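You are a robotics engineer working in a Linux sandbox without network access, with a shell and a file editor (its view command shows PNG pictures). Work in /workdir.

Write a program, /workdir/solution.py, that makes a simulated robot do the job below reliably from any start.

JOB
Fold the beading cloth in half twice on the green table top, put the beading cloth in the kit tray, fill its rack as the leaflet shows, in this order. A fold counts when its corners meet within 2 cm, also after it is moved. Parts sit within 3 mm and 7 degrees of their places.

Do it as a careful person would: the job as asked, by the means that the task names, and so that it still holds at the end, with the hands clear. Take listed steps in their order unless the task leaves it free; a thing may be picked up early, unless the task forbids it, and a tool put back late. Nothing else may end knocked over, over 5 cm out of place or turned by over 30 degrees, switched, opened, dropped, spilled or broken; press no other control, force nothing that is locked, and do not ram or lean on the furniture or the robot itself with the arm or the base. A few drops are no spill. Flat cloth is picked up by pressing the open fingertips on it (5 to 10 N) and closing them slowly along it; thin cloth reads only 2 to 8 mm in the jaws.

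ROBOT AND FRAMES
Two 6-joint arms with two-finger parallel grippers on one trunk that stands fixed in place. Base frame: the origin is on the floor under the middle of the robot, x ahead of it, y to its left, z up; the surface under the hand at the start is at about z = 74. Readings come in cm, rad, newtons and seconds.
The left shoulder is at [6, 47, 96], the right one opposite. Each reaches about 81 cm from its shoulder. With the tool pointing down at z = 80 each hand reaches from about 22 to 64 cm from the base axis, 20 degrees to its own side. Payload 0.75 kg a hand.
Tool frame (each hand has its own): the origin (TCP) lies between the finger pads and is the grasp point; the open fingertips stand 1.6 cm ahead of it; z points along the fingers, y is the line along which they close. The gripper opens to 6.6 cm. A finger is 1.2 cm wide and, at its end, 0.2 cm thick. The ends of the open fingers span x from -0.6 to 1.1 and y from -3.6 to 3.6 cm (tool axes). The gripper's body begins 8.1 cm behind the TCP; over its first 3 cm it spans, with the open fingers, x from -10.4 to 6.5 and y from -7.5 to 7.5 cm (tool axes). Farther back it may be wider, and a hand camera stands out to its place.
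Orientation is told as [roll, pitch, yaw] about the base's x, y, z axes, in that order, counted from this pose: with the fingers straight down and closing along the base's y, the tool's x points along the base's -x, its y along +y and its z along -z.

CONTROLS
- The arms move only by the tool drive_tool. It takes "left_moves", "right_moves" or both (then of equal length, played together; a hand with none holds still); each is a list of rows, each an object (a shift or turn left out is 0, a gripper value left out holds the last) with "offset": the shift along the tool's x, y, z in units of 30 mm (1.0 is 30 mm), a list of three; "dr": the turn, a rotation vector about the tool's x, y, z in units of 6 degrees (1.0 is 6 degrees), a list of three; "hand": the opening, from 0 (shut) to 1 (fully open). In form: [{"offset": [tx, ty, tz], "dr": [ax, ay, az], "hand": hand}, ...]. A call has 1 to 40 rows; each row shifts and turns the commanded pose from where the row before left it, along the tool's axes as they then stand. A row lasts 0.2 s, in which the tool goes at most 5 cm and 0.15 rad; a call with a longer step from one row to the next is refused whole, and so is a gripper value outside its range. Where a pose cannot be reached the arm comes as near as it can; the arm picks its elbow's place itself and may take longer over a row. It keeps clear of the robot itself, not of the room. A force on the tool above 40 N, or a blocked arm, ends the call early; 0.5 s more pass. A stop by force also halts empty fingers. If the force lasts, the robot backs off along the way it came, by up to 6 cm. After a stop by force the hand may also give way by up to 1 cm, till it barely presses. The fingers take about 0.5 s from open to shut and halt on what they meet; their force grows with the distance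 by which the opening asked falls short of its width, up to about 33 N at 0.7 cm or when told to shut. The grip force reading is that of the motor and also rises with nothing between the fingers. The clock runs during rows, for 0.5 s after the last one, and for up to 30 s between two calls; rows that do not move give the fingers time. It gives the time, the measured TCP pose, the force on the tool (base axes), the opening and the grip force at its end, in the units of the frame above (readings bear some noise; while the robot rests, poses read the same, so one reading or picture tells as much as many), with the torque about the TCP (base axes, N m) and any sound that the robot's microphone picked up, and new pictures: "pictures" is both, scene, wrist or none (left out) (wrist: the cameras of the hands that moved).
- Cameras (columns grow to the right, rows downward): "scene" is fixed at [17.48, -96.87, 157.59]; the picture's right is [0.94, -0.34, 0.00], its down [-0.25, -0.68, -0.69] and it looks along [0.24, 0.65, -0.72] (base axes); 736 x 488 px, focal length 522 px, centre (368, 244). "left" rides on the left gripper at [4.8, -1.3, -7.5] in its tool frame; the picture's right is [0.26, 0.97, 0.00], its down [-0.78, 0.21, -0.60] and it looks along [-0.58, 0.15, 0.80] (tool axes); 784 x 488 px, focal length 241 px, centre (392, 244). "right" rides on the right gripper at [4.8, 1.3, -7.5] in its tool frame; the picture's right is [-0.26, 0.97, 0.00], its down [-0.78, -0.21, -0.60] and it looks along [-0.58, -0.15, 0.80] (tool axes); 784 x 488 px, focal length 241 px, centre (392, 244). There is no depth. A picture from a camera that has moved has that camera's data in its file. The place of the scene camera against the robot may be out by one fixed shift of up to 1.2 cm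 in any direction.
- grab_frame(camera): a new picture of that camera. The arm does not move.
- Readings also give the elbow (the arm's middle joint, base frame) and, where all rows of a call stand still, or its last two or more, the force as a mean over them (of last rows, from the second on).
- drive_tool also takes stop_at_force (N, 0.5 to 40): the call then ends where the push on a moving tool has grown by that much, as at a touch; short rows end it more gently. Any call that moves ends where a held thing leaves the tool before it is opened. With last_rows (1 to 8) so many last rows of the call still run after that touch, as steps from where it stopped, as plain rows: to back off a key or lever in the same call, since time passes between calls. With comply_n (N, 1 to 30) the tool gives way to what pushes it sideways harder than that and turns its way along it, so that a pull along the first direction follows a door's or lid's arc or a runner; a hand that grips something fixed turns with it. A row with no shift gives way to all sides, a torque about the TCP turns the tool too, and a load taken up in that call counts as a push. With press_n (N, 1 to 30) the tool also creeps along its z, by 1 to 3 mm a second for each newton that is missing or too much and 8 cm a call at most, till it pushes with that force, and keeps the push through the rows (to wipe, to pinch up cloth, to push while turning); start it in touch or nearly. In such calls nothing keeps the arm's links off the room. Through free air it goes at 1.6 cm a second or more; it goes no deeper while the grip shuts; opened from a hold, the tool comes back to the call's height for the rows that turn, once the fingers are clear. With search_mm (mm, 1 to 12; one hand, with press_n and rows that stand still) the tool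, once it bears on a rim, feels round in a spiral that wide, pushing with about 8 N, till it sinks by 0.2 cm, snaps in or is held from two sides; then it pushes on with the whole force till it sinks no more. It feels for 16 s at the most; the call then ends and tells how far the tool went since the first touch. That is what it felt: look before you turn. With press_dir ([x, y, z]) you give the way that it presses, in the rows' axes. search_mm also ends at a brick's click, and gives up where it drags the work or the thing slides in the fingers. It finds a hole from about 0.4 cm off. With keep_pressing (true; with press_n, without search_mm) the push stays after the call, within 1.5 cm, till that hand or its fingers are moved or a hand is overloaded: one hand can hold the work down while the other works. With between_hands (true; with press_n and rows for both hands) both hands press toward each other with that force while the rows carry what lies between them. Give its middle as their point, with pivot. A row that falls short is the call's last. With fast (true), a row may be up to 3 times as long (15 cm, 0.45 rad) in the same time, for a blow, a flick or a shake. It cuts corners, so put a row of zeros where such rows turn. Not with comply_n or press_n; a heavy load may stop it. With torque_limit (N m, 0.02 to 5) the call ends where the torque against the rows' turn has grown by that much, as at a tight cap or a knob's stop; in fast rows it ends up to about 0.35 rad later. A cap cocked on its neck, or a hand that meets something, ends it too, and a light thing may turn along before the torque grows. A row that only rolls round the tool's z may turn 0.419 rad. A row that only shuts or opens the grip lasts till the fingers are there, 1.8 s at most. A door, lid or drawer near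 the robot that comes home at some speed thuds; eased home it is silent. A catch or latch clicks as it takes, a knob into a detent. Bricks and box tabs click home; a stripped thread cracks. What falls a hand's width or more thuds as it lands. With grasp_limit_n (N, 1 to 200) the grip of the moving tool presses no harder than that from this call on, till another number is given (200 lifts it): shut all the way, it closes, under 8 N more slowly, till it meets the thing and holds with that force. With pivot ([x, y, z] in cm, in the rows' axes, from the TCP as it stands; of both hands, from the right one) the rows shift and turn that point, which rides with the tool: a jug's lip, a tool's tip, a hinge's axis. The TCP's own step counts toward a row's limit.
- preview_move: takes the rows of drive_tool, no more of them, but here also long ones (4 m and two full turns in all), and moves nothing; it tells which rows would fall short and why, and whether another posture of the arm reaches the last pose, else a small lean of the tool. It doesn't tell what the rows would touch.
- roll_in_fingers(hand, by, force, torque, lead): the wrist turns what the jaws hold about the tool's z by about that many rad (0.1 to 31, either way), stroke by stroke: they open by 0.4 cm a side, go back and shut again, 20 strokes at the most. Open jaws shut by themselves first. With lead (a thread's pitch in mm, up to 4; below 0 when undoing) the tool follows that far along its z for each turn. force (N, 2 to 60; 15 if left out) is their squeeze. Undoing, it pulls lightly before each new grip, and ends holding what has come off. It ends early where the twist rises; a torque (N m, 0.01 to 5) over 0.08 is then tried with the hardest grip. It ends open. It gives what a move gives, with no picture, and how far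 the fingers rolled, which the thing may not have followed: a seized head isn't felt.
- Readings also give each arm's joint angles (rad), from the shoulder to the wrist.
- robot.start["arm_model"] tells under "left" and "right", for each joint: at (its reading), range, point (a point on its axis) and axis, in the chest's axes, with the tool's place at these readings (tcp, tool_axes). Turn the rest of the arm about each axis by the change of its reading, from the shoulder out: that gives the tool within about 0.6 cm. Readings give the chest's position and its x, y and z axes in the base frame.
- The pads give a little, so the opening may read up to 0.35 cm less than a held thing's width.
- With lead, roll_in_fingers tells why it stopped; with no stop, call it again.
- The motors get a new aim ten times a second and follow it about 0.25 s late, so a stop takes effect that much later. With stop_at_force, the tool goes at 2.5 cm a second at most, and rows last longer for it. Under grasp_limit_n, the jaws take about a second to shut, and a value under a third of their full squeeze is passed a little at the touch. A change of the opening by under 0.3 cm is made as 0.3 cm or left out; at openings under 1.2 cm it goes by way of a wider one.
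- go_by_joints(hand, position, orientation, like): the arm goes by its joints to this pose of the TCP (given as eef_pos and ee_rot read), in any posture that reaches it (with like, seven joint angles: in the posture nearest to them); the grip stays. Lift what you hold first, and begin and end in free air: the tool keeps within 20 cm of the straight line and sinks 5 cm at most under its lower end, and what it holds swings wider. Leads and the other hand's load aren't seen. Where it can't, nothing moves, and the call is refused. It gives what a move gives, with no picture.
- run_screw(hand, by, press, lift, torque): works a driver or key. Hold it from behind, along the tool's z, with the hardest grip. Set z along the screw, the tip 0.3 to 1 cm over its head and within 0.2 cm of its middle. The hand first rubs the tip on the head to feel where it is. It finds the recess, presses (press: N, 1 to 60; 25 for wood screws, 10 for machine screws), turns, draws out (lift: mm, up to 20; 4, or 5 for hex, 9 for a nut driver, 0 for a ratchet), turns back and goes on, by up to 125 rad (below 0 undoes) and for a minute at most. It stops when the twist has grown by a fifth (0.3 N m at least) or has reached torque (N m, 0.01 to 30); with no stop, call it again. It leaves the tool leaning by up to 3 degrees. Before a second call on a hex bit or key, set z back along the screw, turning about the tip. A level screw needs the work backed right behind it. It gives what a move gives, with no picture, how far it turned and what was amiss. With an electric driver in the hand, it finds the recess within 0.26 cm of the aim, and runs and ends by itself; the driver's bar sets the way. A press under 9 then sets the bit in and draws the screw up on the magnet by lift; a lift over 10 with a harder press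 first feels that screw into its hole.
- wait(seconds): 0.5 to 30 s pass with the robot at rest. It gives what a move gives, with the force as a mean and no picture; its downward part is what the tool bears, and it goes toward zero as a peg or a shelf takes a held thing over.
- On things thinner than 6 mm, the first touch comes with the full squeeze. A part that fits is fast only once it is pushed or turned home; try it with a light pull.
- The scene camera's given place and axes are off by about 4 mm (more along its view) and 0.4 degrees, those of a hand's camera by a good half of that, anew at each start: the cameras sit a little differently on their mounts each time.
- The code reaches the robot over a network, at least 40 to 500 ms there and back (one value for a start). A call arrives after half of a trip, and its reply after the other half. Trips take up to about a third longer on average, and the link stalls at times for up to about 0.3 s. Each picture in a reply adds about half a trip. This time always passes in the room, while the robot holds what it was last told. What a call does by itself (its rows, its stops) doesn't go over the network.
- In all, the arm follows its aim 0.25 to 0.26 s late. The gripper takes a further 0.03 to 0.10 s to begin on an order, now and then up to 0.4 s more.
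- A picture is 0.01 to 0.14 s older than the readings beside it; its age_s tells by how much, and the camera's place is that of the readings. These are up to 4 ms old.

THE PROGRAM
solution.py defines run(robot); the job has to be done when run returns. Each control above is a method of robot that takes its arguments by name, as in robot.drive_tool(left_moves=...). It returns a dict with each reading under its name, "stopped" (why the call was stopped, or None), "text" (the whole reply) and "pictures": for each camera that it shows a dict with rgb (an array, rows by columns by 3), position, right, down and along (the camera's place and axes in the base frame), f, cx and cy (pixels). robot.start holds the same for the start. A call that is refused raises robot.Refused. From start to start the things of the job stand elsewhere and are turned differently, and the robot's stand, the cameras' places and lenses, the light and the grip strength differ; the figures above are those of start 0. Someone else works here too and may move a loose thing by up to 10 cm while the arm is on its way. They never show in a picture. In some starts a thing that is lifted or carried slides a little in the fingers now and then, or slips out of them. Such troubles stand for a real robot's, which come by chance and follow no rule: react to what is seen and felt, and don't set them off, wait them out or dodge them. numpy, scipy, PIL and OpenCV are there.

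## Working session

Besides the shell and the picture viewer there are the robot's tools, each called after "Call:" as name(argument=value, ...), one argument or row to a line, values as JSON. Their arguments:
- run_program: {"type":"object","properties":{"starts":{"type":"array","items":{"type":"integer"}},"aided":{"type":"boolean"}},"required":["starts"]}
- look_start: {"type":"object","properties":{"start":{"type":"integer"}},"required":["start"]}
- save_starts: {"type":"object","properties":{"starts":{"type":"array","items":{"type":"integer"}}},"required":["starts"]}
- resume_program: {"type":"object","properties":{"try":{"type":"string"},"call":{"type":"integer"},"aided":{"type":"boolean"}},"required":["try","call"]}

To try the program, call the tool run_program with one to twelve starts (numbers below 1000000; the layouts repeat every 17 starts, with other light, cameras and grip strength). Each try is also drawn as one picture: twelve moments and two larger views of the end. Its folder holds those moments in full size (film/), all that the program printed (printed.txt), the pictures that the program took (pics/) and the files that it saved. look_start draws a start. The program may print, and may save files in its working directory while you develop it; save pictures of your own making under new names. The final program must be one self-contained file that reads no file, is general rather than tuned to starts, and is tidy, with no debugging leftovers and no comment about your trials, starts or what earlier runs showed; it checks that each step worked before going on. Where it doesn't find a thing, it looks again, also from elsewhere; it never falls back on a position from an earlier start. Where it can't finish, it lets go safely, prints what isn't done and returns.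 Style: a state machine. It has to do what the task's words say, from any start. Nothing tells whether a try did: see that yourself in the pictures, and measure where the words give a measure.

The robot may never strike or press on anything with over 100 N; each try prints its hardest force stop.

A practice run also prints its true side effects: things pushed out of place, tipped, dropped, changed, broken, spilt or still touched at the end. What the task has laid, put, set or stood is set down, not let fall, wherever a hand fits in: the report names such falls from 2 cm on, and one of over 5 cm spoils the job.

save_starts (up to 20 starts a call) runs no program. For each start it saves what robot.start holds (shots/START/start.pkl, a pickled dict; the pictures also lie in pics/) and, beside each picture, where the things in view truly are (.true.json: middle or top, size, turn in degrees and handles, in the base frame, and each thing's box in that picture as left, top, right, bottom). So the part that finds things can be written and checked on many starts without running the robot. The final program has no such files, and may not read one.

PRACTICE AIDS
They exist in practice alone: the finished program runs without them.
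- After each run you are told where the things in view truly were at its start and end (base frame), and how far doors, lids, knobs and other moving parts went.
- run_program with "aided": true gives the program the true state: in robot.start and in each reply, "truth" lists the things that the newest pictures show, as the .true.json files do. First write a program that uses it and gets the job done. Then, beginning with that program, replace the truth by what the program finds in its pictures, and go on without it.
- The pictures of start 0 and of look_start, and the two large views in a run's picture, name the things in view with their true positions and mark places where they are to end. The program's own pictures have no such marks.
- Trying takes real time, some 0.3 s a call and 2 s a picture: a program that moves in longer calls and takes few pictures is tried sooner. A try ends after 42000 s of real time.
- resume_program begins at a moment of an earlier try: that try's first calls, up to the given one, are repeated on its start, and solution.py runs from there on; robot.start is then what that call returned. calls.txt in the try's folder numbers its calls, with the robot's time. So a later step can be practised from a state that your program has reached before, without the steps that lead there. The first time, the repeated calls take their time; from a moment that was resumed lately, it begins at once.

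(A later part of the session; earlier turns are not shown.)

```bash
cd /workdir && cat e13.py && cat dev/exp.py
```

```text
X=np.array([1.,0,0]); Y=np.array([0,1.,0])
LAY=((5.5,9.6),(9,5.8),(12,2.8),(14.5,1.4))
LET=((15.4,1.4,1.5),(16.6,1.8,3),(17.4,3,4.2),(17.4,8,4.2))
def reaching(side, tip, R, axis, most=57.5):
    for angle in np.radians(np.arange(0, 61, 2)):
        poses = [(tip - Q[:, 2] * TIP, Q) for Q in (turn(axis * s * angle) @ R for s in (1, -1))]
        best = min(poses, key=lambda pose: stretch(side, *pose))
        if stretch(side, *best) < most: break
    return best
def tip(rig,h):
    p,R=rig.pose(h); return p+R[:,2]*TIP
def gather(rig,G,op,force,lev=6,comply=True,shift=0,least=0.15):
    rig.settle({h:(p+UP*0.9,R) for h,(p,R) in G.items()},within=0.25,tries=3)
    dn=np.mean([R.T@-UP for _,R in G.values()],axis=0).tolist()
    rig.drive({h:[{}]*5 for h in G},press_n=force,press_dir=dn)
    if lev: rig.drive({h:[{}]*lev for h in G},press_n=force+2,comply_n=1,press_dir=dn)
    for _ in range(6):
        if not rig.drive({h:[{'hand':float(w)/JAW,'dr':[0,0,0.1*(-1)**i],'offset':[0,shift/27*(i<9),0]} for i,w in enumerate(np.r_[np.linspace(rig.opening(h),1.15,10)[1:],0,0,0,0])] for h in G},press_n=force,press_dir=dn,pictures='both',**(dict(comply_n=1) if comply else {})): break
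    dbg('GRIP',[rig.opening(h) for h in G])
    if min(rig.opening(h) for h in G)>=least: return True
    rig.drive({h:[{'hand':float(w)/JAW,'offset':[0,-shift/15,0]} for w in np.linspace(1.5,op,5)] for h in G})
    rig.move({h:[(p+UP*8,R)] for h,(p,R) in G.items()}); return False
def aim(rig,M,R0,inset,z,op):
    for _ in range(3):
        r=unit(M['left']-M['right']); d=np.cross(r,UP); yaw=heading(r)
        rig.move({h:[reaching(h,at_height(M[h],TABLE_Z+12),turn(UP*yaw)@R0[h],d,58)] for h in SIDES},jaw=op,rest=1)
        old=dict(M); ok=True
        for h,v in zip(SIDES,rig.look(*SIDES)):
            c=Cloth([v],(old['left']+old['right'])/2,span=28,z=z[h]); a,b=np.argsort(-SIGN[h]*c.corners@r)[:2]
            m=(c.corners[a]+c.corners[b])/2; o=np.cross(UP,unit(c.corners[b]-c.corners[a])); o*=np.sign(o@r)*SIGN[h]
            M[h]=c.rim(m-o*4,o)-o*inset[h]; dbg('own',h,c.corners[[a,b],:2].ravel(),c.sure[[a,b]],M[h]); ok&=c.sure[[a,b]].all() and norm(M[h]-old[h])<2.5
        if ok: break
    r=unit(M['left']-M['right']); d=np.cross(r,UP)
    return {h:reaching(h,at_height(M[h],z[h]+0.1),turn(UP*heading(r))@R0[h],d,58.5) for h in SIDES}
def fold1(rig):
    W=rig.world; cl=Cloth(rig.vs,at_height(W.table,0)+[-8,0,0]); corners(rig)
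    M={h:cl.rim(cl.centre,SIGN[h]*cl.left)-SIGN[h]*cl.left*1.8 for h in SIDES}
    for _ in range(3):
        G=aim(rig,M,{'left':attitude(-np.pi),'right':attitude(0)},dict(left=1.3,right=1.6),dict(left=74.1,right=74.1),4.2)
        if gather(rig,G,4.2,6,comply=False): break
    lo=W.tray[1]+TRAY_HALF+17.5; yc=min(-4.5,cl.centre[1]) if lo<-4.5 else max(lo,-2)
    edge=from_frame(W.table,[-30,into_frame(W.table,[25,yc,0])[1],0])[0]; hem=np.array([max(29.0,edge+2),yc,TABLE_Z]); d=X
    x0=max(21.0,edge-3.5); over=x0<edge-2.5; s0=x0-hem[0]
    T={h:at_height(tip(rig,h),TABLE_Z) for h in G}; C=(T['left']+T['right'])/2; r=unit(T['left']-T['right']); half=norm(T['left']-C)-0.2
    tw=turn(UP*wrap(heading(d)+np.pi/2-heading(r),np.pi)); r2=tw@r
    up=lambda h,z: reaching(h,C+SIGN[h]*half*r+UP*z,G[h][1],r,58)
    at=lambda h,s,z,*w: (*reaching(h,hem+d*s+SIGN[h]*half*r2+UP*z,tw@G[h][1],r2),*w)
    rig.move({h:[up(h,12),up(h,20),at(h,s0,20),at(h,s0,20),at(h,s0,20),at(h,s0,17),at(h,s0,12.5 if over else 15.6)] for h in G},step=2.8,rest=2,pictures='both'); corners(rig,'f1 hang'); dbg('OVER',over,edge,tip(rig,'left'),tip(rig,'right'))
    for h in G: rig.aim[h]=rig.reading(h)
    rig.move({h:[at(h,*a) for a in ((2,12.2 if over else 13.0),)+LAY] for h in G},step=1.8,rest=1)
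    rig.move({h:[at(h,*a) for a in LET] for h in G},step=1.2)
    rig.move({h:[(hem+[10,14*SIGN[h],14],attitude(-SIGN[h]*0.8)),(hem+[5,10.5*SIGN[h],19],attitude(0))] for h in SIDES},jaw=4.2,rest=2,pictures='both')
    report(corners(rig,'FOLD1')); return hem
def fold2(rig,hem,inset=2.0,gx=8.45,gy=3.5):
    W=rig.world; vs={h:rig.view(h) for h in SIDES}; c=Cloth(vs.values(),hem+X*8,span=26,z=74.3); dbg('own',c.corners[:,:2].ravel(),c.sure)
    ey=unit(c.corners[0]-c.corners[1]); ex=np.cross(ey,UP); R=attitude(heading(ex)); v=vs['right']
    for k in range(4):
        cr=Cloth([v],hem+X*8,span=26,z=74.3); B=cr.corners[1]; dbg('ownB',B,cr.sure)
        P=cr.rim(B+ex*8.0+ey*5,-ey)+ey*inset
        rig.move({'left':[(np.array([33,28,96.]),attitude(0))],'right':[(P+UP*6,R)]})
        if gather(rig,{'right':(at_height(P,TABLE_Z+0.3+TIP),R)},4.2,8,least=0.6*(k<3)): break
        rig.go('right',P+ey*3-ex*2+UP*16,R,rest=2,pictures='both'); v=rig.view('right'); corners(rig,'again2')
    corners(rig,'pinch2')
    T=at_height(tip(rig,'right'),TABLE_Z); yL=max(W.tray[1]+TRAY_HALF+16,-3.0); s=max(0,T[1]+28.2-yL)
    at=lambda O,a,z,*w: (*reaching('right',O+ey*a+UP*z,R,ex),*w)
    rig.move({'right':[at(T,1.5,6),at(T,5-s/2,11),at(T,7-s,12),at(T,12-s,13)]},step=2,rest=2,pictures='both'); tr=corners(rig,'top2')
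    c=Cloth([rig.view('right')],hem+X*8,span=26,z=74.3); F=c.corners[np.argmax(c.corners@(X*0.3+Y))]; dbg('ownF',c.corners[:,:2].ravel(),c.sure)
    Gl=at_height(c.rim(F-ex*gx-ey*5,ey)-ey*gy,TABLE_Z)
    rig.move({'right':[at(Gl,-8,9)]},step=2,rest=1); rig.aim['right']=rig.reading('right')
    rig.move({'right':[at(Gl,-2,3.6),at(Gl,0,1.8)]},step=1.5,rest=1); dbg('TIP',tip(rig,'right'),Gl)
    rig.move({'right':[at(Gl,1,1.8,1.5),at(Gl,2.5,2.0,3.5),at(Gl,5,2.6,4.5),at(Gl,5,8,4.5)]},step=1.2)
    rig.move({'right':[at(Gl+ex*1,-6,15,4.2)]},rest=2,pictures='both'); report(corners(rig,'FOLD2')); rig.view('right')
    if [t for t in rig.truth if t['name']=='beading cloth'][0]['top_z']>76.8:
        S=Gl+ex*5.0
        rig.move({'right':[at(S,-7,7,0),at(S,-7,2.6,0)]},step=2.5,rest=1); rig.aim['right']=rig.reading('right')
        rig.move({'right':[at(S,0,2.4),at(S,6,2.2),at(S,7,6),at(Gl+ex*1,-6,15,4.2)]},step=2,rest=2,pictures='both'); report(corners(rig,'STROKED'))
    return Gl
def carry(rig,Gl,V):
    W=rig.world; tx,ty=toward(W.tray[2]),toward(W.tray[2]+np.pi/2); ty0=W.tray[2]
    for k in range(3):
        c=Cloth([rig.view('right')],Gl,span=22,z=74.8); dbg('ownQ',c.corners[:,:2].ravel(),c.sure,c.size,c.area); ex,ey=c.ahead,c.left; y0=0
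        if V=='a': op,P,kw=5.0,c.rim(c.centre-ex*1.5,ey)-ey*2.2,dict(force=7,shift=-1.8,least=0.6,lev=6,comply=False)
        if V=='b': op,P,kw=4.2,c.rim(c.centre,-ey)+ey*4.6,dict(force=13,least=1.1,comply=False)
        if V=='c': op,P,kw=4.2,c.rim(c.centre,-ey)+ey*1.3,dict(force=9,least=0.9,comply=False,lev=0); y0=np.pi/2
        R=attitude(heading(ex)+y0); kw['least']*=k<2
        rig.move({'right':[(P+UP*7,R)]},jaw=op)
        if gather(rig,{'right':(at_height(P,TABLE_Z+0.9+TIP),R)},op,**kw): break
        rig.go('right',c.centre+UP*16,attitude(0),rest=2,pictures='both'); report(corners(rig,'again3'))
    report(corners(rig,'pinch3')); T=at_height(tip(rig,'right'),TABLE_Z)
    w=lambda p,z,a,*o:(p+UP*(z+TIP),attitude(a+y0),*o)
    if V=='a':
        E=from_frame(W.tray,[18.5,3.7,TABLE_Z]); a=heading(ex)
        rig.move({'right':[w(T-ey*1,6,a),w(T-ey*4,13,a),w(T-ey*6,18,a),w(E+ty*6,18,ty0),w(E-ty*19,18,ty0),w(E-ty*19,14,ty0)]},step=3,rest=2,pictures='both'); report(corners(rig,'carry')); rig.aim['right']=rig.reading('right')
        rig.move({'right':[w(E-ty*11,12.5,ty0),w(E-ty*6,9,ty0),w(E-ty*2,4.5,ty0),w(E,2.2,ty0)]},step=1.8,rest=2,pictures='both'); report(corners(rig,'over'))
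        rig.move({'right':[w(E+ty*0.3,2.2,ty0,2.2),w(E+ty*1.7,2.4,ty0,5),w(E+ty*1.7,7,ty0,5)]},step=1.3)
    else:
        E=from_frame(W.tray,[20,-8.2+(4.6 if V=='b' else 1.3),TABLE_Z]); K=E+ty*17+tx*0.5; a=np.clip(wrap(heading(K-T)+np.pi/2),-0.6,0.6)
        rig.move({'right':[w(T,4,heading(ex)),w(T+(K-T)*0.4,8,a*0.6),w(K,8,a*0.4)]},step=2,rest=1,pictures='both'); report(corners(rig,'carry'))
        rig.move({'right':[w(E+ty*10,7,ty0),w(E+ty*4,5,ty0)]},step=2,rest=1); rig.aim['right']=rig.reading('right')
        rig.move({'right':[w(E,2.4,ty0)]},step=1.5,rest=1,pictures='both'); report(corners(rig,'over'))
        rig.move({'right':[w(E,2.2,ty0,2.2),w(E,2.4,ty0,4.5),w(E,7,ty0,4.5)]},step=1.3)
    rig.move({'right':[w(from_frame(W.tray,[18,-2,TABLE_Z]),16,-y0,4.2)]},rest=2,pictures='both'); t=corners(rig,'END'); report(t); rig.view('right'); dbg('INTRAY',into_frame(W.tray,t)[:,:2].ravel())
def main(robot):
    V=variant('abc')
    rig=boot(robot); hem=fold1(rig); Gl=fold2(rig,hem); carry(rig,Gl,V)
def boot(robot):
    rig=Rig(robot); W=rig.world; r0=robot.start
    shots={h:[(View(r0['pictures'][h]),rig.opening(h))] for h in SIDES}
    for h in SIDES: W.mount[h]=mounted_camera(h,fit_mount(h,shots[h]))
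    W.find_table([View(r0['pictures']['scene'])]+[rig.view(h) for h in SIDES])
    vs=[rig.view(h) for h in SIDES]
    rig.move({"left":[(np.array([33,20,96.]),attitude(-0.3))],"right":[(np.array([28,-27,96.]),attitude(0.0))]}); vs+=rig.look(*SIDES)
    W.set_tray(W.search_tray(vs)); dbg('tray0',W.tray)
    vs[-1]=rig.view('right'); rig.vs=vs
    dbg('table',W.table,'tray',W.tray)
    return rig
def keep(rig): pickle.dump(rig.world.__dict__,open('/workdir/world.pkl','wb'))
def again(robot):
    rig=Rig(robot); rig.world.__dict__.update(pickle.load(open('/workdir/world.pkl','rb'))); return rig
def corners(rig,tag=''):
    t=[t for t in (rig.truth or []) if t['name']=='beading cloth']
    if not t: return np.zeros((4,3))
    t=t[0]; dbg(tag,'TRUE',t['own_corners'],t['top_z'],t['lies_open']); return np.array(t['own_corners'])
def snap(rig,tag='',sides=SIDES):
    rig.drive({h:[{}] for h in sides},pictures='both'); return corners(rig,tag)
def variant(L):
    import os
    k=0
    while True:
        try: os.mkdir(f'/workdir/vars/{k}'); break
        except FileExistsError: k+=1
    dbg('VARIANT',k,L[k%len(L)]); return L[k%len(L)]
def leaning(h,tip,yaw,to,most=57.5,least=0):
    for lean in np.radians(np.arange(least,70,2)):
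        R=attitude(yaw,lean,to); p=tip-R[:,2]*TIP
        if stretch(h,p,R)<most: break
    return p,R
def pinch(rig,G,op=6.5,force=9,n=14):
    rig.move({h:[(p+UP*6,R)] for h,(p,R) in G.items()},jaw=op)
    rig.settle({h:(p+UP*0.9,R) for h,(p,R) in G.items()},within=0.25,tries=3)
    for h in G:
        dn=(G[h][1].T@-UP).tolist()
        rig.drive({h:[{}]*5},press_n=force,press_dir=dn,keep_pressing=True)
    for h in G:
        dn=(G[h][1].T@-UP).tolist()
        rig.drive({h:[{}]*7},press_n=force+2,press_dir=dn,comply_n=1,keep_pressing=True)
    dn=np.mean([G[h][1].T@-UP for h in G],axis=0).tolist()
    for _ in range(6):
        if not rig.drive({h:[{'hand':float(w)/JAW,'dr':[0,0,0.1*(-1)**i]} for i,w in enumerate(np.r_[np.arange(rig.opening(h)-op/n,1.1,-op/n),0,0,0,0])] for h in G},press_n=force,comply_n=1,press_dir=dn): break
def report(c,tag=''):
    dbg(tag,'PAIRS',np.round([norm(c[a]-c[b]) for a,b in((0,3),(1,2),(0,1),(3,2),(0,2),(1,3))],1))

def drag(rig,D,force=3,R=None):
    "D: side -> (from, to)"
    Rr={h:R or attitude(-SIGN[h]*np.pi/2) for h in D}
    rig.move({h:[(at_height(a,TABLE_Z+TIP+6),Rr[h])] for h,(a,b) in D.items()},jaw=0)
    rig.settle({h:(at_height(a,TABLE_Z+TIP+1.3),Rr[h]) for h,(a,b) in D.items()},within=0.4,tries=2)
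    rig.drive({h:[{}]*5 for h in D},press_n=force); snap(rig,'pressed',['right'])
    rig.drive({h:[{'offset':(Rr[h].T@at_height(b-a,0)/24).tolist()}]*8+[{}] for h,(a,b) in D.items()},press_n=force)
    rig.move({h:[(rig.pose(h)[0]+UP*7,Rr[h])] for h in D},step=2)
def run(robot):
    try: main(robot)
    except Exception:
        import traceback; dbg('CRASH',traceback.format_exc()[-600:].replace('\n',' | '))
```

```bash
cd /workdir && cat src/a_base.py src/b_view.py
```

```text
"""Fold the beading cloth twice, lay it in the kit tray and fill the tray's rack.

The arms' readings are several degrees off, so each hand calibrates itself on
the edges of the table and the tray, and every grasp and insertion is guided
by the hand's own camera.  Lengths are in cm and in the base frame.
"""
import cv2
import numpy as np
from scipy.optimize import least_squares
from scipy.spatial.transform import Rotation
import pickle, time  #DBG
T0 = time.time()  #DBG
np.set_printoptions(precision=2, suppress=True, linewidth=170)  #DBG
def dbg(*a):  #DBG
    with open("log.txt", "a") as f:  #DBG
        print(*a, file=f)  #DBG

# ---------------------------------------------------------------- the robot

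SIDES = ("left", "right")
SIGN = {"left": 1.0, "right": -1.0}
UP = np.array([0.0, 0.0, 1.0])
POINTING_DOWN = np.diag([-1.0, 1.0, -1.0])
UPPER_ARM, FOREARM, HAND = 30.58, 30.0, 19.97
JAW = 6.6  # widest opening
TIP = 1.65  # fingertips ahead of the TCP

# The right hand's camera in its tool frame; the left one is its mirror image.
CAMERA_AT = np.array([4.76, 1.27, -7.52])
CAMERA_AXES = np.array([[-0.2555, 0.9668, 0.0], [-0.7756, -0.205, -0.597], [-0.5772, -0.1525, 0.8022]]).T

# The +y finger of a shut hand: its straight edges, and two hulls that cover it.
FINGER_EDGES = np.array([[[0.764, 0.063, 1.730], [1.310, 1.359, -1.068]],
                         [[-0.189, 0.012, 1.559], [-2.084, 0.532, -3.722]]])
FINGER_HULLS = (np.array([[0.76, 0.06, 1.75], [-0.19, 0.0, 1.58], [1.9, 2.5, -3.9], [-2.55, 0.6, -5.7],
                          [-2.0, 0.9, -6.0], [1.9, 0.6, -4.5], [-1.9, 2.4, -3.9]]),
                np.array([[2.3, 2.9, -4.2], [2.4, 1.9, -4.25], [2.95, 2.2, -5.07], [2.86, 2.5, -5.3],
                          [2.6, 2.65, -5.7], [2.1, 2.65, -7.0], [-2.0, 0.9, -6.0], [-2.0, 0.9, -9.0],
                          [-2.0, 2.9, -4.2]]))

# --------------------------------------------------------------- the things

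TABLE_Z = 74.0
TABLE_HALF = np.array([30.0, 60.0])

# The tray's frame starts at the middle of the rack's outer edge, x into the tray.
TRAY_LENGTH, TRAY_HALF, RACK_DEPTH = 32.0, 12.0, 8.0
RACK_Z, RIM_Z, TRAY_FLOOR_Z = TABLE_Z + 2.5, TABLE_Z + 2.1, TABLE_Z + 0.5
RACK_X = 3.52
HOLES = {"red tube": (9.91, 1.25), "green tube": (6.02, 1.25), "blue tube": (2.14, 1.25),
         "needle case": (-1.55, 0.83), "wax": (-9.49, 1.79)}  # y and radius
#PARTS


class Trouble(Exception):
    """A step did not work out and the job cannot go on."""


# ----------------------------------------------------------------- geometry

def norm(v):
    return np.linalg.norm(v, axis=-1)


def unit(v):
    v = np.asarray(v, float)
    return v / np.maximum(norm(v), 1e-9)[..., None]


def turn(vector):
    return Rotation.from_rotvec(vector).as_matrix()


def turn_between(a, b):
    """Rotation vector, in the outer frame, that takes orientation a to b."""
    return Rotation.from_matrix(b @ a.T).as_rotvec()


def heading(v):
    return float(np.arctan2(v[1], v[0]))


def toward(angle):
    return np.array([np.cos(angle), np.sin(angle), 0.0])


def wrap(angle, period=2 * np.pi):
    return (angle + period / 2) % period - period / 2


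def at_height(p, z):
    return np.array([p[0], p[1], z], float)


def attitude(yaw, lean=0.0, lean_to=0.0):
    """Tool axes with this yaw, the fingers leaning from straight down toward heading lean_to."""
    return turn(np.cross(toward(lean_to), UP) * lean) @ turn(UP * yaw) @ POINTING_DOWN


def circle(centre, radius, axis=UP, count=24):
    """Points and tangents of a circle that runs anticlockwise about its axis."""
    u = unit(np.cross([0.31, 0.95, 0.02], axis))
    v = np.cross(axis, u)
    a = np.linspace(0, 2 * np.pi, count, endpoint=False)[:, None]
    return centre + radius * (np.cos(a) * u + np.sin(a) * v), np.cos(a) * v - np.sin(a) * u


def segment(a, b, count):
    """Points and tangents along a straight edge."""
    a, b = np.asarray(a, float), np.asarray(b, float)
    t = (np.arange(count)[:, None] + 0.5) / count
    return a + t * (b - a), np.tile(unit(b - a), (count, 1))


def from_frame(frame, points):
    """Points given in a frame (x, y, yaw) on the table, as seen in the base frame."""
    return np.asarray(points, float) @ turn(UP * frame[2]).T + [frame[0], frame[1], 0.0]


def into_frame(frame, points):
    return (np.asarray(points, float) - [frame[0], frame[1], 0.0]) @ turn(UP * frame[2])


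def shoulder(side):
    return np.array([6.0, 47.0 * SIGN[side], 96.0])


def stretch(side, p, R):
    """Distance from shoulder to wrist that this tool pose needs."""
    return float(norm(p - R[:, 2] * HAND - shoulder(side)))


def arm_joints(side, p, R):
    """Axes and places of the six joints for a tool pose."""
    base, wrist = shoulder(side), p - R[:, 2] * HAND
    across = unit(np.cross(UP, wrist - base))
    span = min(stretch(side, p, R), UPPER_ARM + FOREARM - 0.01)
    rise = np.arccos((UPPER_ARM ** 2 + span ** 2 - FOREARM ** 2) / (2 * UPPER_ARM * span))
    elbow = base + UPPER_ARM * turn(-across * rise) @ unit(wrist - base)
    forearm = unit(wrist - elbow)
    axes = [UP, across, across, forearm, unit(np.cross(forearm, R[:, 2])), R[:, 2]]
    return np.array(axes), np.array([base, base, elbow, wrist, wrist, wrist])


def project(points, centre, axes, lens):
    q = (np.asarray(points, float) - centre) @ axes
    return q[..., :2] / np.maximum(q[..., 2:], 0.3) * lens[0] + lens[1:]


def robust_fit(misfit, x, mean, precision, scale, rounds=4):
    """Gauss-Newton on misfit(x) with Cauchy weights and a Gaussian prior.

    Returns x and the information that the misfits alone hold about it.
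    """
    information = np.zeros_like(precision)
    for _ in range(rounds):
        e = misfit(x)
        J = np.array([misfit(x + d) - e for d in np.eye(len(x)) * 1e-5]).T / 1e-5
        w = 1.0 / (scale ** 2 + e ** 2)
        information = J.T @ (J * w[:, None])
        x = x - np.linalg.solve(information + precision, J.T @ (e * w) + precision @ (x - mean))
    return x, information


# ----------------------------------------------------------------- pictures

def sample(image, uv):
    """Bilinear samples of an image at an array of pixel positions."""
    uv = np.asarray(uv, np.float32)
    flat = uv.reshape(uv.shape[0], -1, 2)
    out = cv2.remap(image, flat[..., 0], flat[..., 1], cv2.INTER_LINEAR, borderMode=cv2.BORDER_REPLICATE)
    return out.reshape(uv.shape[:-1] + image.shape[2:])


def scan(image, uv, normal, reach):
    """Find the steepest rise of an image along each normal, within reach pixels.

    For a colour image it is the steepest change.  Returns offsets and strengths.
    """
    reach = np.broadcast_to(reach, len(uv))[:, None]
    far = np.ceil(reach.max()) + 1.5
    s = np.arange(-far, far + 0.1, 0.5)
    along = normal[:, None, ::-1] * [-1, 1]
    line = uv[:, None] + normal[:, None] * s[None, :, None]
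    profile = sum(sample(image, line + k * along) for k in (-1, 0, 1)) / 3
    rise, s = profile[:, 4:] - profile[:, :-4], s[2:-2]
    if rise.ndim == 3:
        rise = norm(rise)
    best = np.argmax(rise * (1 - 0.4 * (s / reach) ** 2) * (abs(s) <= reach), axis=1).clip(1, len(s) - 2)
    a, b, c = (rise[np.arange(len(uv)), best + k] for k in (-1, 0, 1))
    shift = np.clip(0.5 * (a - c) / np.minimum(a - 2 * b + c, -1e-6), -1, 1)
    return s[best] + 0.5 * shift, b * ((b >= a) & (b >= c))


class View:
    """A picture with its camera's pose and its colours measured against the table's green."""

    def __init__(self, picture, green=(-0.085, -0.2)):
        self.lens = np.array([picture["f"], picture["cx"] - 0.5, picture["cy"] - 0.5])
        self.centre = np.array(picture["position"], float)
        self.axes = np.array([picture["right"], picture["down"], picture["along"]], float).T
        self.rgb = cv2.GaussianBlur(picture["rgb"].astype(np.float32), (0, 0), 0.7)
        log = np.log(self.rgb + 10)
        red, blue = log[..., 0] - log[..., 1], log[..., 2] - log[..., 1]
        for width in (0.1, 0.05):
            table = (abs(red - green[0]) < 0.7 * width) & (abs(blue - green[1]) < width) & (self.rgb[..., 1] > 70)
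            if table.sum() > 3000:
                green = (float(np.median(red[table])), float(np.median(blue[table])))
        self.green = green
        self.level = float(np.median(self.rgb[..., 1][table])) if table.sum() > 3000 else 170.0
        self.red, self.blue, self.light = red - green[0], blue - green[1], log.mean(axis=2)
        self.tint = np.minimum(np.hypot(self.red, 0.7 * self.blue), 0.2)
        self.blind = np.zeros(red.shape, np.uint8)

    def pixel(self, points):
        return project(points, self.centre, self.axes, self.lens)

    def on_plane(self, uv, z):
        """Where the rays of these pixels meet the level plane at height z."""
        uv = np.asarray(uv, float)
        ray = np.concatenate([(uv - self.lens[1:]) / self.lens[0], np.ones(uv.shape[:-1] + (1,))], -1) @ self.axes.T
        return self.centre + ray * (z - self.centre[2]) / np.minimum(ray[..., 2:], -1e-3)

    def open_at(self, uv):
        """Which pixels lie in the picture and clear of the fingers."""
        u, v = np.round(uv[..., 0]).astype(int), np.round(uv[..., 1]).astype(int)
        rows, columns = self.blind.shape
        inside = (u > 2) & (u < columns - 3) & (v > 2) & (v < rows - 3)
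        return inside & (self.blind[v.clip(0, rows - 1), u.clip(0, columns - 1)] == 0)

    def sees(self, points):
        return self.open_at(self.pixel(points)) & ((points - self.centre) @ self.axes[:, 2] > 1.5)

    def edge_normals(self, points, tangents):
        """Pixels of edge points and the normals to their left in the picture."""
        uv = self.pixel(points)
        along = unit(self.pixel(points + 0.01 * tangents) - uv)
        return uv, along[:, ::-1] * [1, -1]

    def from_above(self, image, grid):
        """An image resampled at a grid of points, and where the grid is in sight."""
        return sample(image.astype(np.float32), self.pixel(grid)), self.sees(grid)

    def is_table(self):
        return (self.tint < 0.075) & (self.rgb[..., 1] > 0.25 * self.level)

    def is_cloth(self):
        return (self.red > 0.36) & (self.blue < -0.2) & (self.red - self.blue > 0.75) & (self.red + self.blue < 0.55)

    def is_wood(self):
        return (self.red > 0.085) & (self.red < 0.4) & (self.blue < 0.08) & (self.rgb[..., 1] > 0.4 * self.level)


def level_grid(low, high, cell, z):
    """Points of a level grid, rows along x and columns along y."""
    x, y = np.meshgrid(np.arange(low[0], high[0], cell), np.arange(low[1], high[1], cell), indexing="ij")
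    return np.stack([x, y, np.full(x.shape, z)], axis=-1)


def place_finger(points, opening, sign):
    return (points + [0.0, opening / 2, 0.0]) * [1.0, sign, 1.0]


def mounted_camera(side, error):
    """A hand camera's place and axes in the tool frame, given the error of its mount."""
    mirror = np.array([1.0, -SIGN[side], 1.0])
    axes = mirror[:, None] * CAMERA_AXES * [mirror[1], 1.0, 1.0]
    return CAMERA_AT * mirror + error[:3], turn(error[3:]) @ Rotation.from_matrix(axes).as_matrix()


def fit_mount(side, shots):
    """The error of a camera's mount, from the finger edges in (view, opening) pairs."""
    error = np.zeros(6)
    precision = np.diag(np.array([0.2, 0.2, 0.2, 0.003, 0.003, 0.003]) ** -2.0)
    for reach in (14, 9, 5, 3, 2):
        found = []
        for view, opening in shots:
            view.centre, view.axes = mounted_camera(side, error)
            for sign in (1, -1):
                edges = place_finger(FINGER_EDGES, opening, sign)
                for a, b in (*edges, edges[:, 0]):
                    points, tangents = segment(a, b, int(3 + 4 * norm(b - a)))
                    uv, normal = view.edge_normals(points, tangents)
                    normal *= np.sign(normal[0] @ (uv[0] - view.pixel(edges.mean(axis=(0, 1)))))
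                    offset, strength = scan(np.log(view.rgb.mean(axis=2) + 40), uv, normal, reach)
                    found.append(np.hstack([points, uv + normal * offset[:, None], normal])[strength > 0.15])
        points, uv, normal = np.split(np.vstack(found), [3, 5], axis=1)
        error, _ = robust_fit(
            lambda e: ((project(points, *mounted_camera(side, e), shots[0][0].lens) - uv) * normal).sum(axis=1),
            error, np.zeros(6), precision, reach / 4)
    return error
```

```bash
cd /workdir && cat src/c_world.py src/d_rig.py src/e_cloth.py; cat build.py summ.py g.sh last.sh mont.py dev/load.py
```

```text
# -------------------------------------------------------------- calibration

class World:
    """Kalman filter over both arms' errors and the poses of the table and the tray."""

    ARM_SPREAD = np.array([0.045] * 6 + [0.008] * 4 + [0.4] * 3 + [0.25] * 9)
    PLAY = np.array([0.12, 0.12, 0.1, 0.004, 0.004, 0.004])  # what no model of the arm foretells

    def __init__(self):
        n = len(self.ARM_SPREAD)
        self.slots = {"left": slice(0, n), "right": slice(n, 2 * n)}
        self.state = np.zeros(2 * n + 6)
        self.spread = np.diag(np.r_[self.ARM_SPREAD, self.ARM_SPREAD, 4.0, 4.0, 0.06, 1.0, 1.0, 0.04] ** 2)
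        self.mount = {side: mounted_camera(side, np.zeros(6)) for side in SIDES}
        self.table_found = self.tray_found = False
        self.filled = set()
        for side in SIDES:  # the TCP is known to be read nearly right
            A = np.zeros((3, len(self.state)))
            A[:, self.slots[side]] = self.error_terms(side, np.array([40.0, 20.0 * SIGN[side], 85.0]), attitude(0))[:3]
            gain = self.spread @ A.T @ np.linalg.inv(A @ self.spread @ A.T + 0.5 ** 2 * np.eye(3))
            self.spread -= gain @ A @ self.spread

    @property
    def table(self):
        return self.state[-6:-3]

    @property
    def tray(self):
        return self.state[-3:]

    @staticmethod
    def error_terms(side, p, R):
        """How joint offsets, sag and a smooth position error shift and turn the tool."""
        axes, places = arm_joints(side, p, R)
        joints = np.vstack([np.cross(axes, p - places).T, axes.T])
        weight = p - 10 * R[:, 2] - 4 * R[:, 0]
        load = (np.cross(weight - places, -UP) * axes).sum(axis=1) / [1, 45, 30, 5, 5, 1]
        where = (p - [40.0, 20.0 * SIGN[side], 85.0]) / 20
        field = np.kron(np.r_[1.0, where], np.eye(3))
        return np.hstack([joints, (joints * load)[:, 1:5], np.vstack([field, 0 * field])])

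    def error(self, side, p, R):
        return self.error_terms(side, p, R) @ self.state[self.slots[side]]

    def true_pose(self, side, p, R):
        e = self.error(side, p, R)
        return p + e[:3], turn(e[3:]) @ R

    def read_pose(self, side, p, R):
        """The reading at which the tool truly has this pose."""
        q, Q = p, R
        for _ in range(2):
            e = self.error(side, q, Q)
            q, Q = p - e[:3], turn(-e[3:]) @ R
        return q, Q

    def camera(self, side, p, R):
        centre, axes = self.mount[side]
        return p + R @ centre, R @ axes

    def on_table(self, points, margin=0.0):
        return (abs(into_frame(self.table, points)[..., :2]) < TABLE_HALF - margin).all(axis=-1)

    def in_tray(self, points, margin=0.0):
        local = into_frame(self.tray, points)
        return (abs(local[..., 0] - TRAY_LENGTH / 2) < TRAY_LENGTH / 2 + margin) & (abs(local[..., 1]) < TRAY_HALF + margin)

    def set_tray(self, pose):
        self.state[-3:] = pose
        self.spread[-3:, :] = self.spread[:, -3:] = 0.0
        self.spread[-3:, -3:] = np.diag([0.7, 0.7, 0.025]) ** 2
        self.tray_found = True

    def edges(self, view):
        """Known edges as (kind, points, tangents) in their own frames, outside to the left."""
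        (x, y), z = TABLE_HALF, TABLE_Z - 0.1
        eye = into_frame(self.table, view.centre)
        out = [("table", *segment((-x, y, z), (x, y, z), 50)), ("table", *segment((x, -y, z), (-x, -y, z), 50)),
               ("seam", *segment((x, y, z), (x, -y, z), 80))]
        if eye[0] > -x:
            out.append(("table", *segment((-x, -y, z), (-x, y, z), 120)))
        if self.tray_found:
            eye, w = into_frame(self.tray, view.centre), TRAY_HALF
            near = RACK_Z if eye[0] > 0 else TABLE_Z
            out.append(("tray", *segment((0, -w, near), (0, w, near), 30)))
            for s in (1, -1):
                if s * eye[1] < w:
                    for a, b, top in ((0, RACK_DEPTH, RACK_Z), (RACK_DEPTH + 1, TRAY_LENGTH, RIM_Z)):
                        out.append(("tray", *segment(*[(a, s * w, top), (b, s * w, top)][::s], int(b - a))))
            for name, (y, radius) in HOLES.items():
                if name not in self.filled:
                    points, tangents = circle(np.array([RACK_X, y, RACK_Z]), radius)
                    out.append(("hole", points, -tangents))
        return out

    def locate(self, side, view, p, R, learn=True):
        """Fit the true tool pose of a picture to the known edges; view.tool gets it."""
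        A = np.zeros((12, len(self.state)))
        A[:6, self.slots[side]] = self.error_terms(side, p, R)
        A[6:, -6:] = np.eye(6)
        mean = A @ self.state
        prior = A @ self.spread @ A.T + np.diag(np.r_[self.PLAY, np.zeros(6)] ** 2)
        precision = np.linalg.inv(prior)

        def pixels(z, points, on_tray):
            placed = np.where(on_tray[:, None], from_frame(z[9:], points), from_frame(z[6:9], points))
            return project(placed, *self.camera(side, p + z[:3], turn(z[3:6]) @ R), view.lens)

        def settle(z):
            view.tool = (p + z[:3], turn(z[3:6]) @ R)
            view.centre, view.axes = self.camera(side, *view.tool)

        z, spread, information = mean, prior, np.zeros((12, 12))
        settle(z)
        edges = self.edges(view)
        kinds = np.concatenate([[kind] * len(points) for kind, points, _ in edges])
        points, tangents = (np.vstack([edge[k] for edge in edges]) for k in (1, 2))
        on_tray = (kinds == "tray") | (kinds == "hole")
        view.rack_fit = 0
        for least in (4.0, 4.0, 3.0, 2.5, 2.0):
            uv = pixels(z, points, on_tray)
            normal = unit(pixels(z, points + 0.01 * tangents, on_tray) - uv)[:, ::-1] * [1, -1]
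            J = np.array([((pixels(z + d, points, on_tray) - uv) * normal).sum(axis=1) for d in np.eye(12) * 1e-5]).T / 1e-5
            reach = least + 3 * np.sqrt(((J @ spread) * J).sum(axis=1))
            placed = np.where(on_tray[:, None], from_frame(z[9:], points), from_frame(z[6:9], points))
            span = view.lens[0] / norm(placed - view.centre)
            usable = view.sees(placed) & (reach < np.where(kinds == "hole", 1.3 * span, np.where(on_tray, 45, 150)))
            found, hit = self.find_edges(view, kinds, uv, normal, np.minimum(reach, 70), usable)
            if hit.sum() < 12:
                break
            scale = np.maximum(reach[hit] / 4, 0.7)
            for shrink in (2.0, 1.0, 0.5):
                z, information = robust_fit(
                    lambda x: ((pixels(x, points[hit], on_tray[hit]) - found[hit]) * normal[hit]).sum(axis=1),
                    z, mean, precision, np.maximum(scale * shrink, 0.7), rounds=2)
            information *= 0.25  # neighbouring edge points share their errors
            spread = np.linalg.inv(precision + 0.3 * information)
            settle(z)
            close = hit & (abs(((pixels(z, points, on_tray) - found) * normal).sum(axis=1)) < 1.2)
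            view.rack_fit = int((close & (kinds == "hole")).sum())
            view.rack_due = int((usable & (kinds == "hole")).sum())
            view.fit = (int(close.sum()), int(hit.sum()), int(usable.sum()), found[close], found[hit & ~close])  #DBG
        view.z, view.info, view.surprise = z, information, z - mean  #DBG
        if learn:
            gain = self.spread @ A.T @ precision
            self.state = self.state + gain @ (z - mean)
            self.spread = self.spread - gain @ (prior - np.linalg.inv(precision + information)) @ gain.T

    @staticmethod
    def find_edges(view, kinds, uv, normal, reach, usable):
        """Search across each edge for the change of colour that belongs to its kind."""
        found, hit = uv.copy(), np.zeros(len(uv), bool)
        looks = {"table": (view.tint, 0.035), "seam": (view.blue.clip(0, 0.3), 0.045),
                 "tray": (-view.red.clip(0, 0.25), 0.04), "hole": (view.light, 0.15)}
        table, cloth = view.is_table().astype(np.float32), view.is_cloth().astype(np.float32)
        for kind, (image, least) in looks.items():
            i = np.flatnonzero(usable & (kinds == kind))
            if len(i) == 0:
                continue
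            offset, strength = scan(image, uv[i], normal[i], reach[i])
            found[i] = uv[i] + normal[i] * offset[:, None]
            inner, outer = found[i] - 4 * normal[i], found[i] + 4 * normal[i]
            good = (strength > least) & view.open_at(inner) & view.open_at(outer)
            good &= (sample(cloth, inner) < 0.5) | (kind == "hole")
            if kind == "table":
                good &= (sample(table, inner) > 0.5) & (sample(table, outer) < 0.5) & (sample(cloth, outer) < 0.5)
            elif kind == "seam":
                good &= (sample(table, inner) > 0.5) & (sample(view.blue, outer) > 0.12) & (sample(view.red, outer) < 0.04)
            elif kind == "tray":
                good &= sample(view.red, outer) < 0.07
            else:
                good &= sample(view.is_wood().astype(np.float32), outer) + (sample(view.rgb[..., 1], outer) > 240) > 0.5
            hit[i] = good
        return found, hit

    def find_table(self, views):
        """Lay the table's rectangle over the green that the pictures show."""
        cell = 1.0
        grid = level_grid((-30, -130), (150, 130), cell, TABLE_Z)
        votes = np.zeros(grid.shape[:2], np.float32)
        for view in views:
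            green, seen = view.from_above(view.is_table(), grid)
            dark, _ = view.from_above((view.rgb.max(axis=2) < 0.35 * view.level) | view.is_cloth(), grid)
            votes += seen * (green - 0.4 * (1 - green) * (1 - dark))
        size = np.round(2 * TABLE_HALF / cell).astype(int)
        score = cv2.boxFilter(votes, -1, (int(size[1]), int(size[0])), normalize=False, borderType=cv2.BORDER_CONSTANT)
        if score.max() < 400:
            return False
        best = score > score.max() - 10
        self.state[-6:-3] = np.r_[grid[best].mean(axis=0)[:2], 0.0]
        self.table_found = True
        return True

    def search_tray(self, views):
        """The pose at which the tray's outline best covers the wood on the table, or None."""
        cell, best = 0.4, (0.0, None)
        local = level_grid((-3, -TRAY_HALF - 3), (TRAY_LENGTH + 3, TRAY_HALF + 3), cell, RIM_Z)
        inside = (abs(local[..., 0] - TRAY_LENGTH / 2) < TRAY_LENGTH / 2) & (abs(local[..., 1]) < TRAY_HALF)
        template = np.where(inside, 1.0, -1.5).astype(np.float32)
        for y, radius in HOLES.values():
            template[np.hypot(local[..., 0] - RACK_X, local[..., 1] - y) < radius] = -3.0
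        for yaw in self.table[2] + np.radians(np.arange(-24, 25, 2)):
            grid = from_frame((*self.table[:2], yaw), level_grid((-40, -68), (40, 68), cell, RIM_Z))
            votes = np.zeros(grid.shape[:2], np.float32)
            for view in views:
                wood = view.is_wood() & (view.rgb[..., 0] > 0.8 * view.level)
                vote, seen = view.from_above(wood.astype(np.float32) - view.is_table(), grid)
                votes += vote * seen * self.on_table(grid)
            score = cv2.matchTemplate(votes / len(views), template, cv2.TM_CCORR)
            i, j = np.unravel_index(score.argmax(), score.shape)
            if score[i, j] > best[0]:
                origin = grid[i, j] - turn(UP * yaw) @ local[0, 0]
                best = (score[i, j], np.array([origin[0], origin[1], yaw]))
        dbg("tray score", best)  #DBG
        return best[1] if best[0] * cell ** 2 > 150 else None


# ------------------------------------------------------------------- motion

class Rig:
    """Both arms, moved in true poses, and their calibrated cameras."""

    def __init__(self, robot):
        self.robot, self.reply, self.world = robot, robot.start, World()
        self.green = {side: (-0.085, -0.2) for side in SIDES}
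        self.aim = {side: self.reading(side) for side in SIDES}  # the commanded poses, as read
        self.calls = 0  #DBG
        self.truth = robot.start.get("truth")  #DBG

    def reading(self, side):
        R = Rotation.from_euler("xyz", self.reply[side + "_ee_rot"]).as_matrix() @ POINTING_DOWN
        return np.array(self.reply[side + "_eef_pos"]), R

    def pose(self, side):
        return self.world.true_pose(side, *self.reading(side))

    def opening(self, side):
        return self.reply[side + "_opening"]

    def drive(self, rows, **options):
        """Play each side's rows; returns why the arms stopped early, or None."""
        count = max(len(r) for r in rows.values())
        for first in range(0, count, 40):
            chunk = {side: (r + [{}] * (count - len(r)))[first:first + 40] for side, r in rows.items()}
            extras = {key: value for key, value in options.items() if key != "pictures" or first + 40 >= count}
            self.reply = self.robot.drive_tool(**{side + "_moves": r for side, r in chunk.items()}, **extras)
            for side, played in chunk.items():
                p, R = self.aim[side]
                for row in played:
                    p, R = p + R @ row.get("offset", (0, 0, 0)) * 3, R @ turn(np.radians(row.get("dr", (0, 0, 0))) * 6)
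                lost = self.reply["stopped"] or "press_n" in options or norm(p - self.reading(side)[0]) > 2.5
                self.aim[side] = self.reading(side) if lost else (p, R)
            self.calls += 1  #DBG
            self.truth = self.reply.get("truth") or self.truth  #DBG
            dbg(f"  [{self.calls}] t{self.reply['t']} w{time.time() - T0:.0f} n{count}", *[f"{s[0]} {self.pose(s)[0]} {np.degrees(self.pose(s)[1][2, 1]):.2f} F{self.reply[s + '_wrist_force'][2]} T{(self.pose(s)[1].T @ self.reply[s + '_torque'])[0]:.2f} o{self.opening(s)} g{self.reply[s + '_gripper_force']}" for s in rows], *options.keys(), self.reply["stopped"] or "")  #DBG
            if self.reply["stopped"]:
                break
        return self.reply["stopped"]

    def rows(self, ways, step=3.5, jaw=None):
        """Rows that take the hands together through their lists of true poses.

        A pose may have the jaws' opening as a third item; jaw sets it at once.
        """
        rows = {side: [] for side in ways}
        now = {side: self.aim[side] for side in ways}
        width = {side: self.opening(side) for side in ways}
        for stage in zip(*ways.values()):
            goals = {side: self.world.read_pose(side, *pose[:2]) for side, pose in zip(ways, stage)}
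            legs = {side: (p - now[side][0], now[side][1].T @ turn_between(now[side][1], R)) for side, (p, R) in goals.items()}
            count = int(max(np.ceil(max(norm(d) / step, norm(w) / min(0.14, 0.05 * step), 1)) for d, w in legs.values()))
            for (side, (d, w)), pose in zip(legs.items(), stage):
                for i in range(count):
                    R = now[side][1] @ turn(w * i / count)
                    row = {"offset": (R.T @ d / count / 3).tolist(), "dr": (np.degrees(w) / count / 6).tolist()}
                    if len(pose) > 2:
                        row["hand"] = float(np.clip(np.interp(i + 1, [0, count], [width[side], pose[2]]) / JAW, 0, 1))
                    elif jaw is not None:
                        row["hand"] = float(np.clip(jaw / JAW, 0, 1))
                    rows[side].append(row)
                width[side] = pose[2] if len(pose) > 2 else width[side]
            now = goals
        return rows

    def move(self, ways, step=3.5, jaw=None, rest=0, **options):
        return self.drive({side: r + [{}] * rest for side, r in self.rows(ways, step, jaw).items()}, **options)

    def go(self, side, p, R=None, **options):
        return self.move({side: [(np.asarray(p, float), self.pose(side)[1] if R is None else R)]}, **options)

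    def jaws(self, sides, width, rows=2, **options):
        return self.drive({side: [{"hand": float(np.clip(width / JAW, 0, 1))}] * rows for side in sides}, **options)

    @staticmethod
    def backed_off(side, p, R, rise):
        """A pose a little above this one, from which every joint comes down the same way."""
        axes, places = arm_joints(side, p, R)
        J = np.vstack([np.cross(axes, p - places).T, axes.T])
        back = np.linalg.lstsq(J, np.r_[UP * rise, 0, 0, 0], rcond=1e-3)[0]
        back[[1, 2, 4]] = np.where(back[[1, 2, 4]] < 0, -1, 1) * np.maximum(abs(back[[1, 2, 4]]), 0.018)
        back[[0, 3, 5]] = 0.014, -0.025, 0.03
        d, w = np.split(J @ back, 2)
        return p + d, turn(w) @ R

    def settle(self, goals, within=0.15, tries=4, rise=1.0, **options):
        """Bring the hands exactly to their true poses; returns whether they are there.

        Each try comes down the same way, so friction holds the joints back
        alike and even a very small correction is followed.
        """
        for _ in range(tries):
            backs = {side: self.backed_off(side, p, R, rise) for side, (p, R) in goals.items()}
            ways = {side: [backs[side], backs[side], goal, goal, goal] for side, goal in goals.items()}
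            if self.move(ways, step=2.5, **options):
                return False
            for side in goals:
                self.aim[side] = self.reading(side)
            dbg("     settle", {s[0]: (p - self.pose(s)[0], np.degrees(turn_between(self.pose(s)[1], R))) for s, (p, R) in goals.items()})  #DBG
            goals = {side: (p, R) for side, (p, R) in goals.items()
                     if max(norm(p - self.pose(side)[0]), 20 * norm(turn_between(self.pose(side)[1], R))) > within}
            if not goals:
                return True
        return False

    def view(self, side, learn=True):
        """The hand's picture in the last reply, with the fingers masked and the pose fitted."""
        view = View(self.reply["pictures"][side], self.green[side])
        self.green[side] = view.green
        view.centre, view.axes = self.world.mount[side]
        for sign in (1, -1):
            for hull in FINGER_HULLS:
                outline = np.round(view.pixel(place_finger(hull, self.opening(side), sign))).astype(np.int32)
                cv2.fillConvexPoly(view.blind, cv2.convexHull(outline), 1)
        view.blind = cv2.dilate(view.blind, np.ones((5, 5), np.uint8))
        view.tool = self.pose(side)
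        view.centre, view.axes = self.world.camera(side, *view.tool)
        if self.world.table_found:
            self.world.locate(side, view, *self.reading(side), learn=learn)
            dbg("     view", side, getattr(view, "fit", [0] * 3)[:3], view.rack_fit, view.surprise[:3], np.degrees(view.surprise[3:6]))  #DBG
        pickle.dump(dict(side=side, pic=self.reply["pictures"][side], centre=view.centre, axes=view.axes, tool=view.tool, blind=np.packbits(view.blind), opening=self.opening(side), reading=self.reading(side), truth=self.truth, world=self.world.__dict__), open(f"v{self.calls:03d}_{side}.pkl", "wb"))  #DBG
        return view

    def look(self, *sides, learn=True):
        """Fresh pictures from hands at rest."""
        for _ in range(3):
            self.drive({side: [{}] for side in sides}, pictures="wrist")
            if all(side in self.reply["pictures"] for side in sides):
                return [self.view(side, learn) for side in sides]
        raise Trouble("a hand camera gives no picture")


# -------------------------------------------------------------------- cloth

class Cloth:
    """The cloth's outline on a level surface, put together from some pictures.

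    Its corners run near left, near right, far right, far left.
    """

    CELL = 0.15

    def __init__(self, views, centre, z=TABLE_Z + 0.1, span=42.0):
        grid = level_grid(centre[:2] - span, centre[:2] + span, self.CELL, z)
        orange, weight = np.zeros((2,) + grid.shape[:2], np.float32)
        for view in views:
            value, seen = view.from_above(view.is_cloth(), grid)
            dark, _ = view.from_above(view.rgb.max(axis=2) < 0.22 * view.level, grid)
            sharpness = seen * (dark < 0.1) * ((view.centre[2] - z) / norm(grid - view.centre) ** 2) ** 4
            orange += value * sharpness
            weight += sharpness
        mask = cv2.morphologyEx((orange > 0.5 * weight).astype(np.uint8), cv2.MORPH_CLOSE, np.ones((7, 7), np.uint8))
        mask = cv2.morphologyEx(mask, cv2.MORPH_OPEN, np.ones((3, 3), np.uint8))
        outlines = cv2.findContours(mask, cv2.RETR_EXTERNAL, cv2.CHAIN_APPROX_NONE)[0]
        outline = max(outlines, key=cv2.contourArea, default=np.zeros((1, 1, 2), np.int32))
        self.area = cv2.contourArea(outline) * self.CELL ** 2
        j, i = outline[:, 0].T
        self.edge = grid[i, j]
        self.clear = cv2.erode((weight > 0).astype(np.uint8), np.ones((7, 7), np.uint8))[i, j] > 0
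        self.mask, self.grid = mask, grid  #DBG
        yaw = wrap(-np.radians(cv2.minAreaRect(outline)[2]), np.pi / 2)
        self.ahead, self.left = toward(yaw), toward(yaw + np.pi / 2)
        found = [self.corner(a * self.ahead, b * self.left) for a, b in ((-1, 1), (-1, -1), (1, -1), (1, 1))]
        self.corners, self.sure = (np.array(column) for column in zip(*found))
        self.centre = self.corners.mean(axis=0)
        self.size = np.array([np.ptp(self.edge @ self.ahead), np.ptp(self.edge @ self.left)])

    def corner(self, a, b):
        """The corner between the edges that face a and b, and whether both are in plain sight there."""
        tip = self.edge[np.argmax(self.edge @ (a + b))]
        u, v = (self.edge - tip) @ a, (self.edge - tip) @ b
        lines = []
        for across, along in ((u, v), (v, u)):
            near = self.clear & (along < -0.5) & (along > -4.0) & (abs(across) < -0.6 * along)
            if near.sum() < 12:
                return tip, False
            lines.append(np.polyfit(along[near], across[near], 1))
        shift = np.linalg.solve([[1.0, -lines[0][0]], [-lines[1][0], 1.0]], [lines[0][1], lines[1][1]])
        return (tip + shift[0] * a + shift[1] * b, True) if norm(shift) < 0.8 else (tip, False)

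    def rim(self, through, direction):
        """Where the line through a point leaves the cloth in this direction."""
        off = abs((self.edge - through) @ np.cross(UP, direction))
        return through + direction * ((self.edge[off < off.min() + 1.0] - through) @ direction).max()
#!/usr/bin/env python3
import glob,sys,re
src=''.join(open(f).read() for f in sorted(glob.glob('/workdir/src/*.py')))
if sys.argv[1:]==['final']:
    src=''.join(l for l in src.splitlines(True) if not l.rstrip().endswith('#DBG'))
    src=re.sub(r'\n{4,}','\n\n\n',src).rstrip()+'\n'
elif sys.argv[1:]:
    src+='\n'+open('/workdir/dev/exp.py').read()+'\n'+open(sys.argv[1]).read()
import os; os.system("rm -rf /workdir/vars/*")
compile(src,'solution.py','exec'); open('/workdir/solution.py','w').write(src)
import sys,glob,re,ast,numpy as np
np.set_printoptions(precision=1,suppress=True,linewidth=200)
n=sys.argv[1]; tags=sys.argv[2:]
for d in sorted(glob.glob(f'/workdir/runs/{n}_*'),key=lambda s:int(s.split('start')[-1].split('_')[0])):
    L=open(d+'/log.txt').read().splitlines()
    print(d.split('/')[-1],*[l[8:] for l in L if l.startswith('VARIANT')], [l for l in L if 'USING' in l or 'CRASH' in l] or '')
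    for l in L:
        m=re.match(r'(.*) TRUE (\[\[.*\]\]) (\S+) (\S+)',l)
        if m and m[1] in tags:
            c=np.array(ast.literal_eval(m[2])); P=[np.linalg.norm(c[a]-c[b]) for a,b in((0,3),(1,2),(0,1),(3,2),(0,2),(1,3))]
            if P[2]>20: print(f'   {m[1]:8s} A-D',c[0]-c[3],'B-C',c[1]-c[2],'z',c[:,2]-74,'top',m[3])
            else: print(f'   {m[1]:8s} A-D',(c[0]-c[3])[:2],'B-C',(c[1]-c[2])[:2],'e',((c[1]+c[2]-c[0]-c[3])/2)[:2],'max %.1f'%max(P),'top',m[3],'A',c[0,:2])
for d in runs/$1_*; do echo $(basename $d) $(grep -hE "^GRIP" $d/log.txt | cut -c6- | tr -d '\n') $(grep -E "^ +\[" $d/log.txt | grep -E "ped|block|force" | cut -c1-8,100-200); done
#!/bin/bash
# last.sh N pattern : grep the logs of the newest N runs
for d in $(ls -d /workdir/runs/* | tail -$1); do echo "== $(basename $d)"; grep -E "$2" $d/log.txt | cut -c1-${3:-210}; done
import sys
from PIL import Image, ImageDraw
# mont.py out cols scale files...
out,cols,sc=sys.argv[1],int(sys.argv[2]),float(sys.argv[3]); fs=sys.argv[4:]
ims=[Image.open(f).convert('RGB') for f in fs]
w=int(max(i.width for i in ims)*sc); h=int(max(i.height for i in ims)*sc)
M=Image.new('RGB',(w*cols,h*((len(ims)+cols-1)//cols)))
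for k,(i,f) in enumerate(zip(ims,fs)):
    i=i.resize((int(i.width*sc),int(i.height*sc)),Image.LANCZOS)
    d=ImageDraw.Draw(i); t='/'.join(f.split('/')[-3:]).replace('pics/','').replace('film/','')[-34:]; d.rectangle((0,0,6*len(t)+4,12),fill=(0,0,0)); d.text((2,0),t,fill=(255,255,0))
    M.paste(i,((k%cols)*w,(k//cols)*h))
M.save(out)
import glob,sys,os
src=''.join(open(f).read() for f in sorted(glob.glob('/workdir/src/*.py')))
exec(compile(src,'all','exec'),globals())
def dbg(*a):
    if VERB: print(*a)
VERB=False
def readpose(r,h): return np.array(r[h+'_eef_pos']),Rotation.from_euler('xyz',r[h+'_ee_rot']).as_matrix()@POINTING_DOWN
def mkview(W,r,h):
    v=View(r['pictures'][h]); v.centre,v.axes=W.mount[h]
    for sg in(1,-1):
        for hull in FINGER_HULLS: cv2.fillConvexPoly(v.blind,cv2.convexHull(np.round(v.pixel(place_finger(hull,r[h+'_opening'],sg))).astype(np.int32)),1)
    v.blind=cv2.dilate(v.blind,np.ones((5,5),np.uint8))
    v.tool=W.true_pose(h,*readpose(r,h)); v.centre,v.axes=W.camera(h,*v.tool)
    return v
def draw(v):
    im=v.rgb.astype(np.uint8).copy(); im[v.blind>0,2]=120
    if hasattr(v,'fit'):
        for u in v.fit[3]: cv2.circle(im,tuple(np.round(u).astype(int).tolist()),1,(255,0,255),-1)
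        for u in v.fit[4]: cv2.circle(im,tuple(np.round(u).astype(int).tolist()),2,(255,0,0),-1)
    return im
def sheet(ims,cols,sc,out='/workdir/v/a.png'):
    ims=[cv2.resize(i,None,fx=sc,fy=sc,interpolation=cv2.INTER_AREA if sc<1 else cv2.INTER_CUBIC) for i in ims]
    ims+=[ims[0]*0]*(-len(ims)%cols)
    cv2.imwrite(out,np.vstack([np.hstack(ims[i:i+cols]) for i in range(0,len(ims),cols)])[...,::-1])
def loadview(f):
    d=pickle.load(open(f,'rb')); v=View(d['pic']); v.centre,v.axes,v.tool=d['centre'],d['axes'],d['tool']
    v.blind=np.unpackbits(d['blind'])[:v.blind.size].reshape(v.blind.shape); v.d=d; v.W=World(); v.W.__dict__.update(d['world']); return v
```

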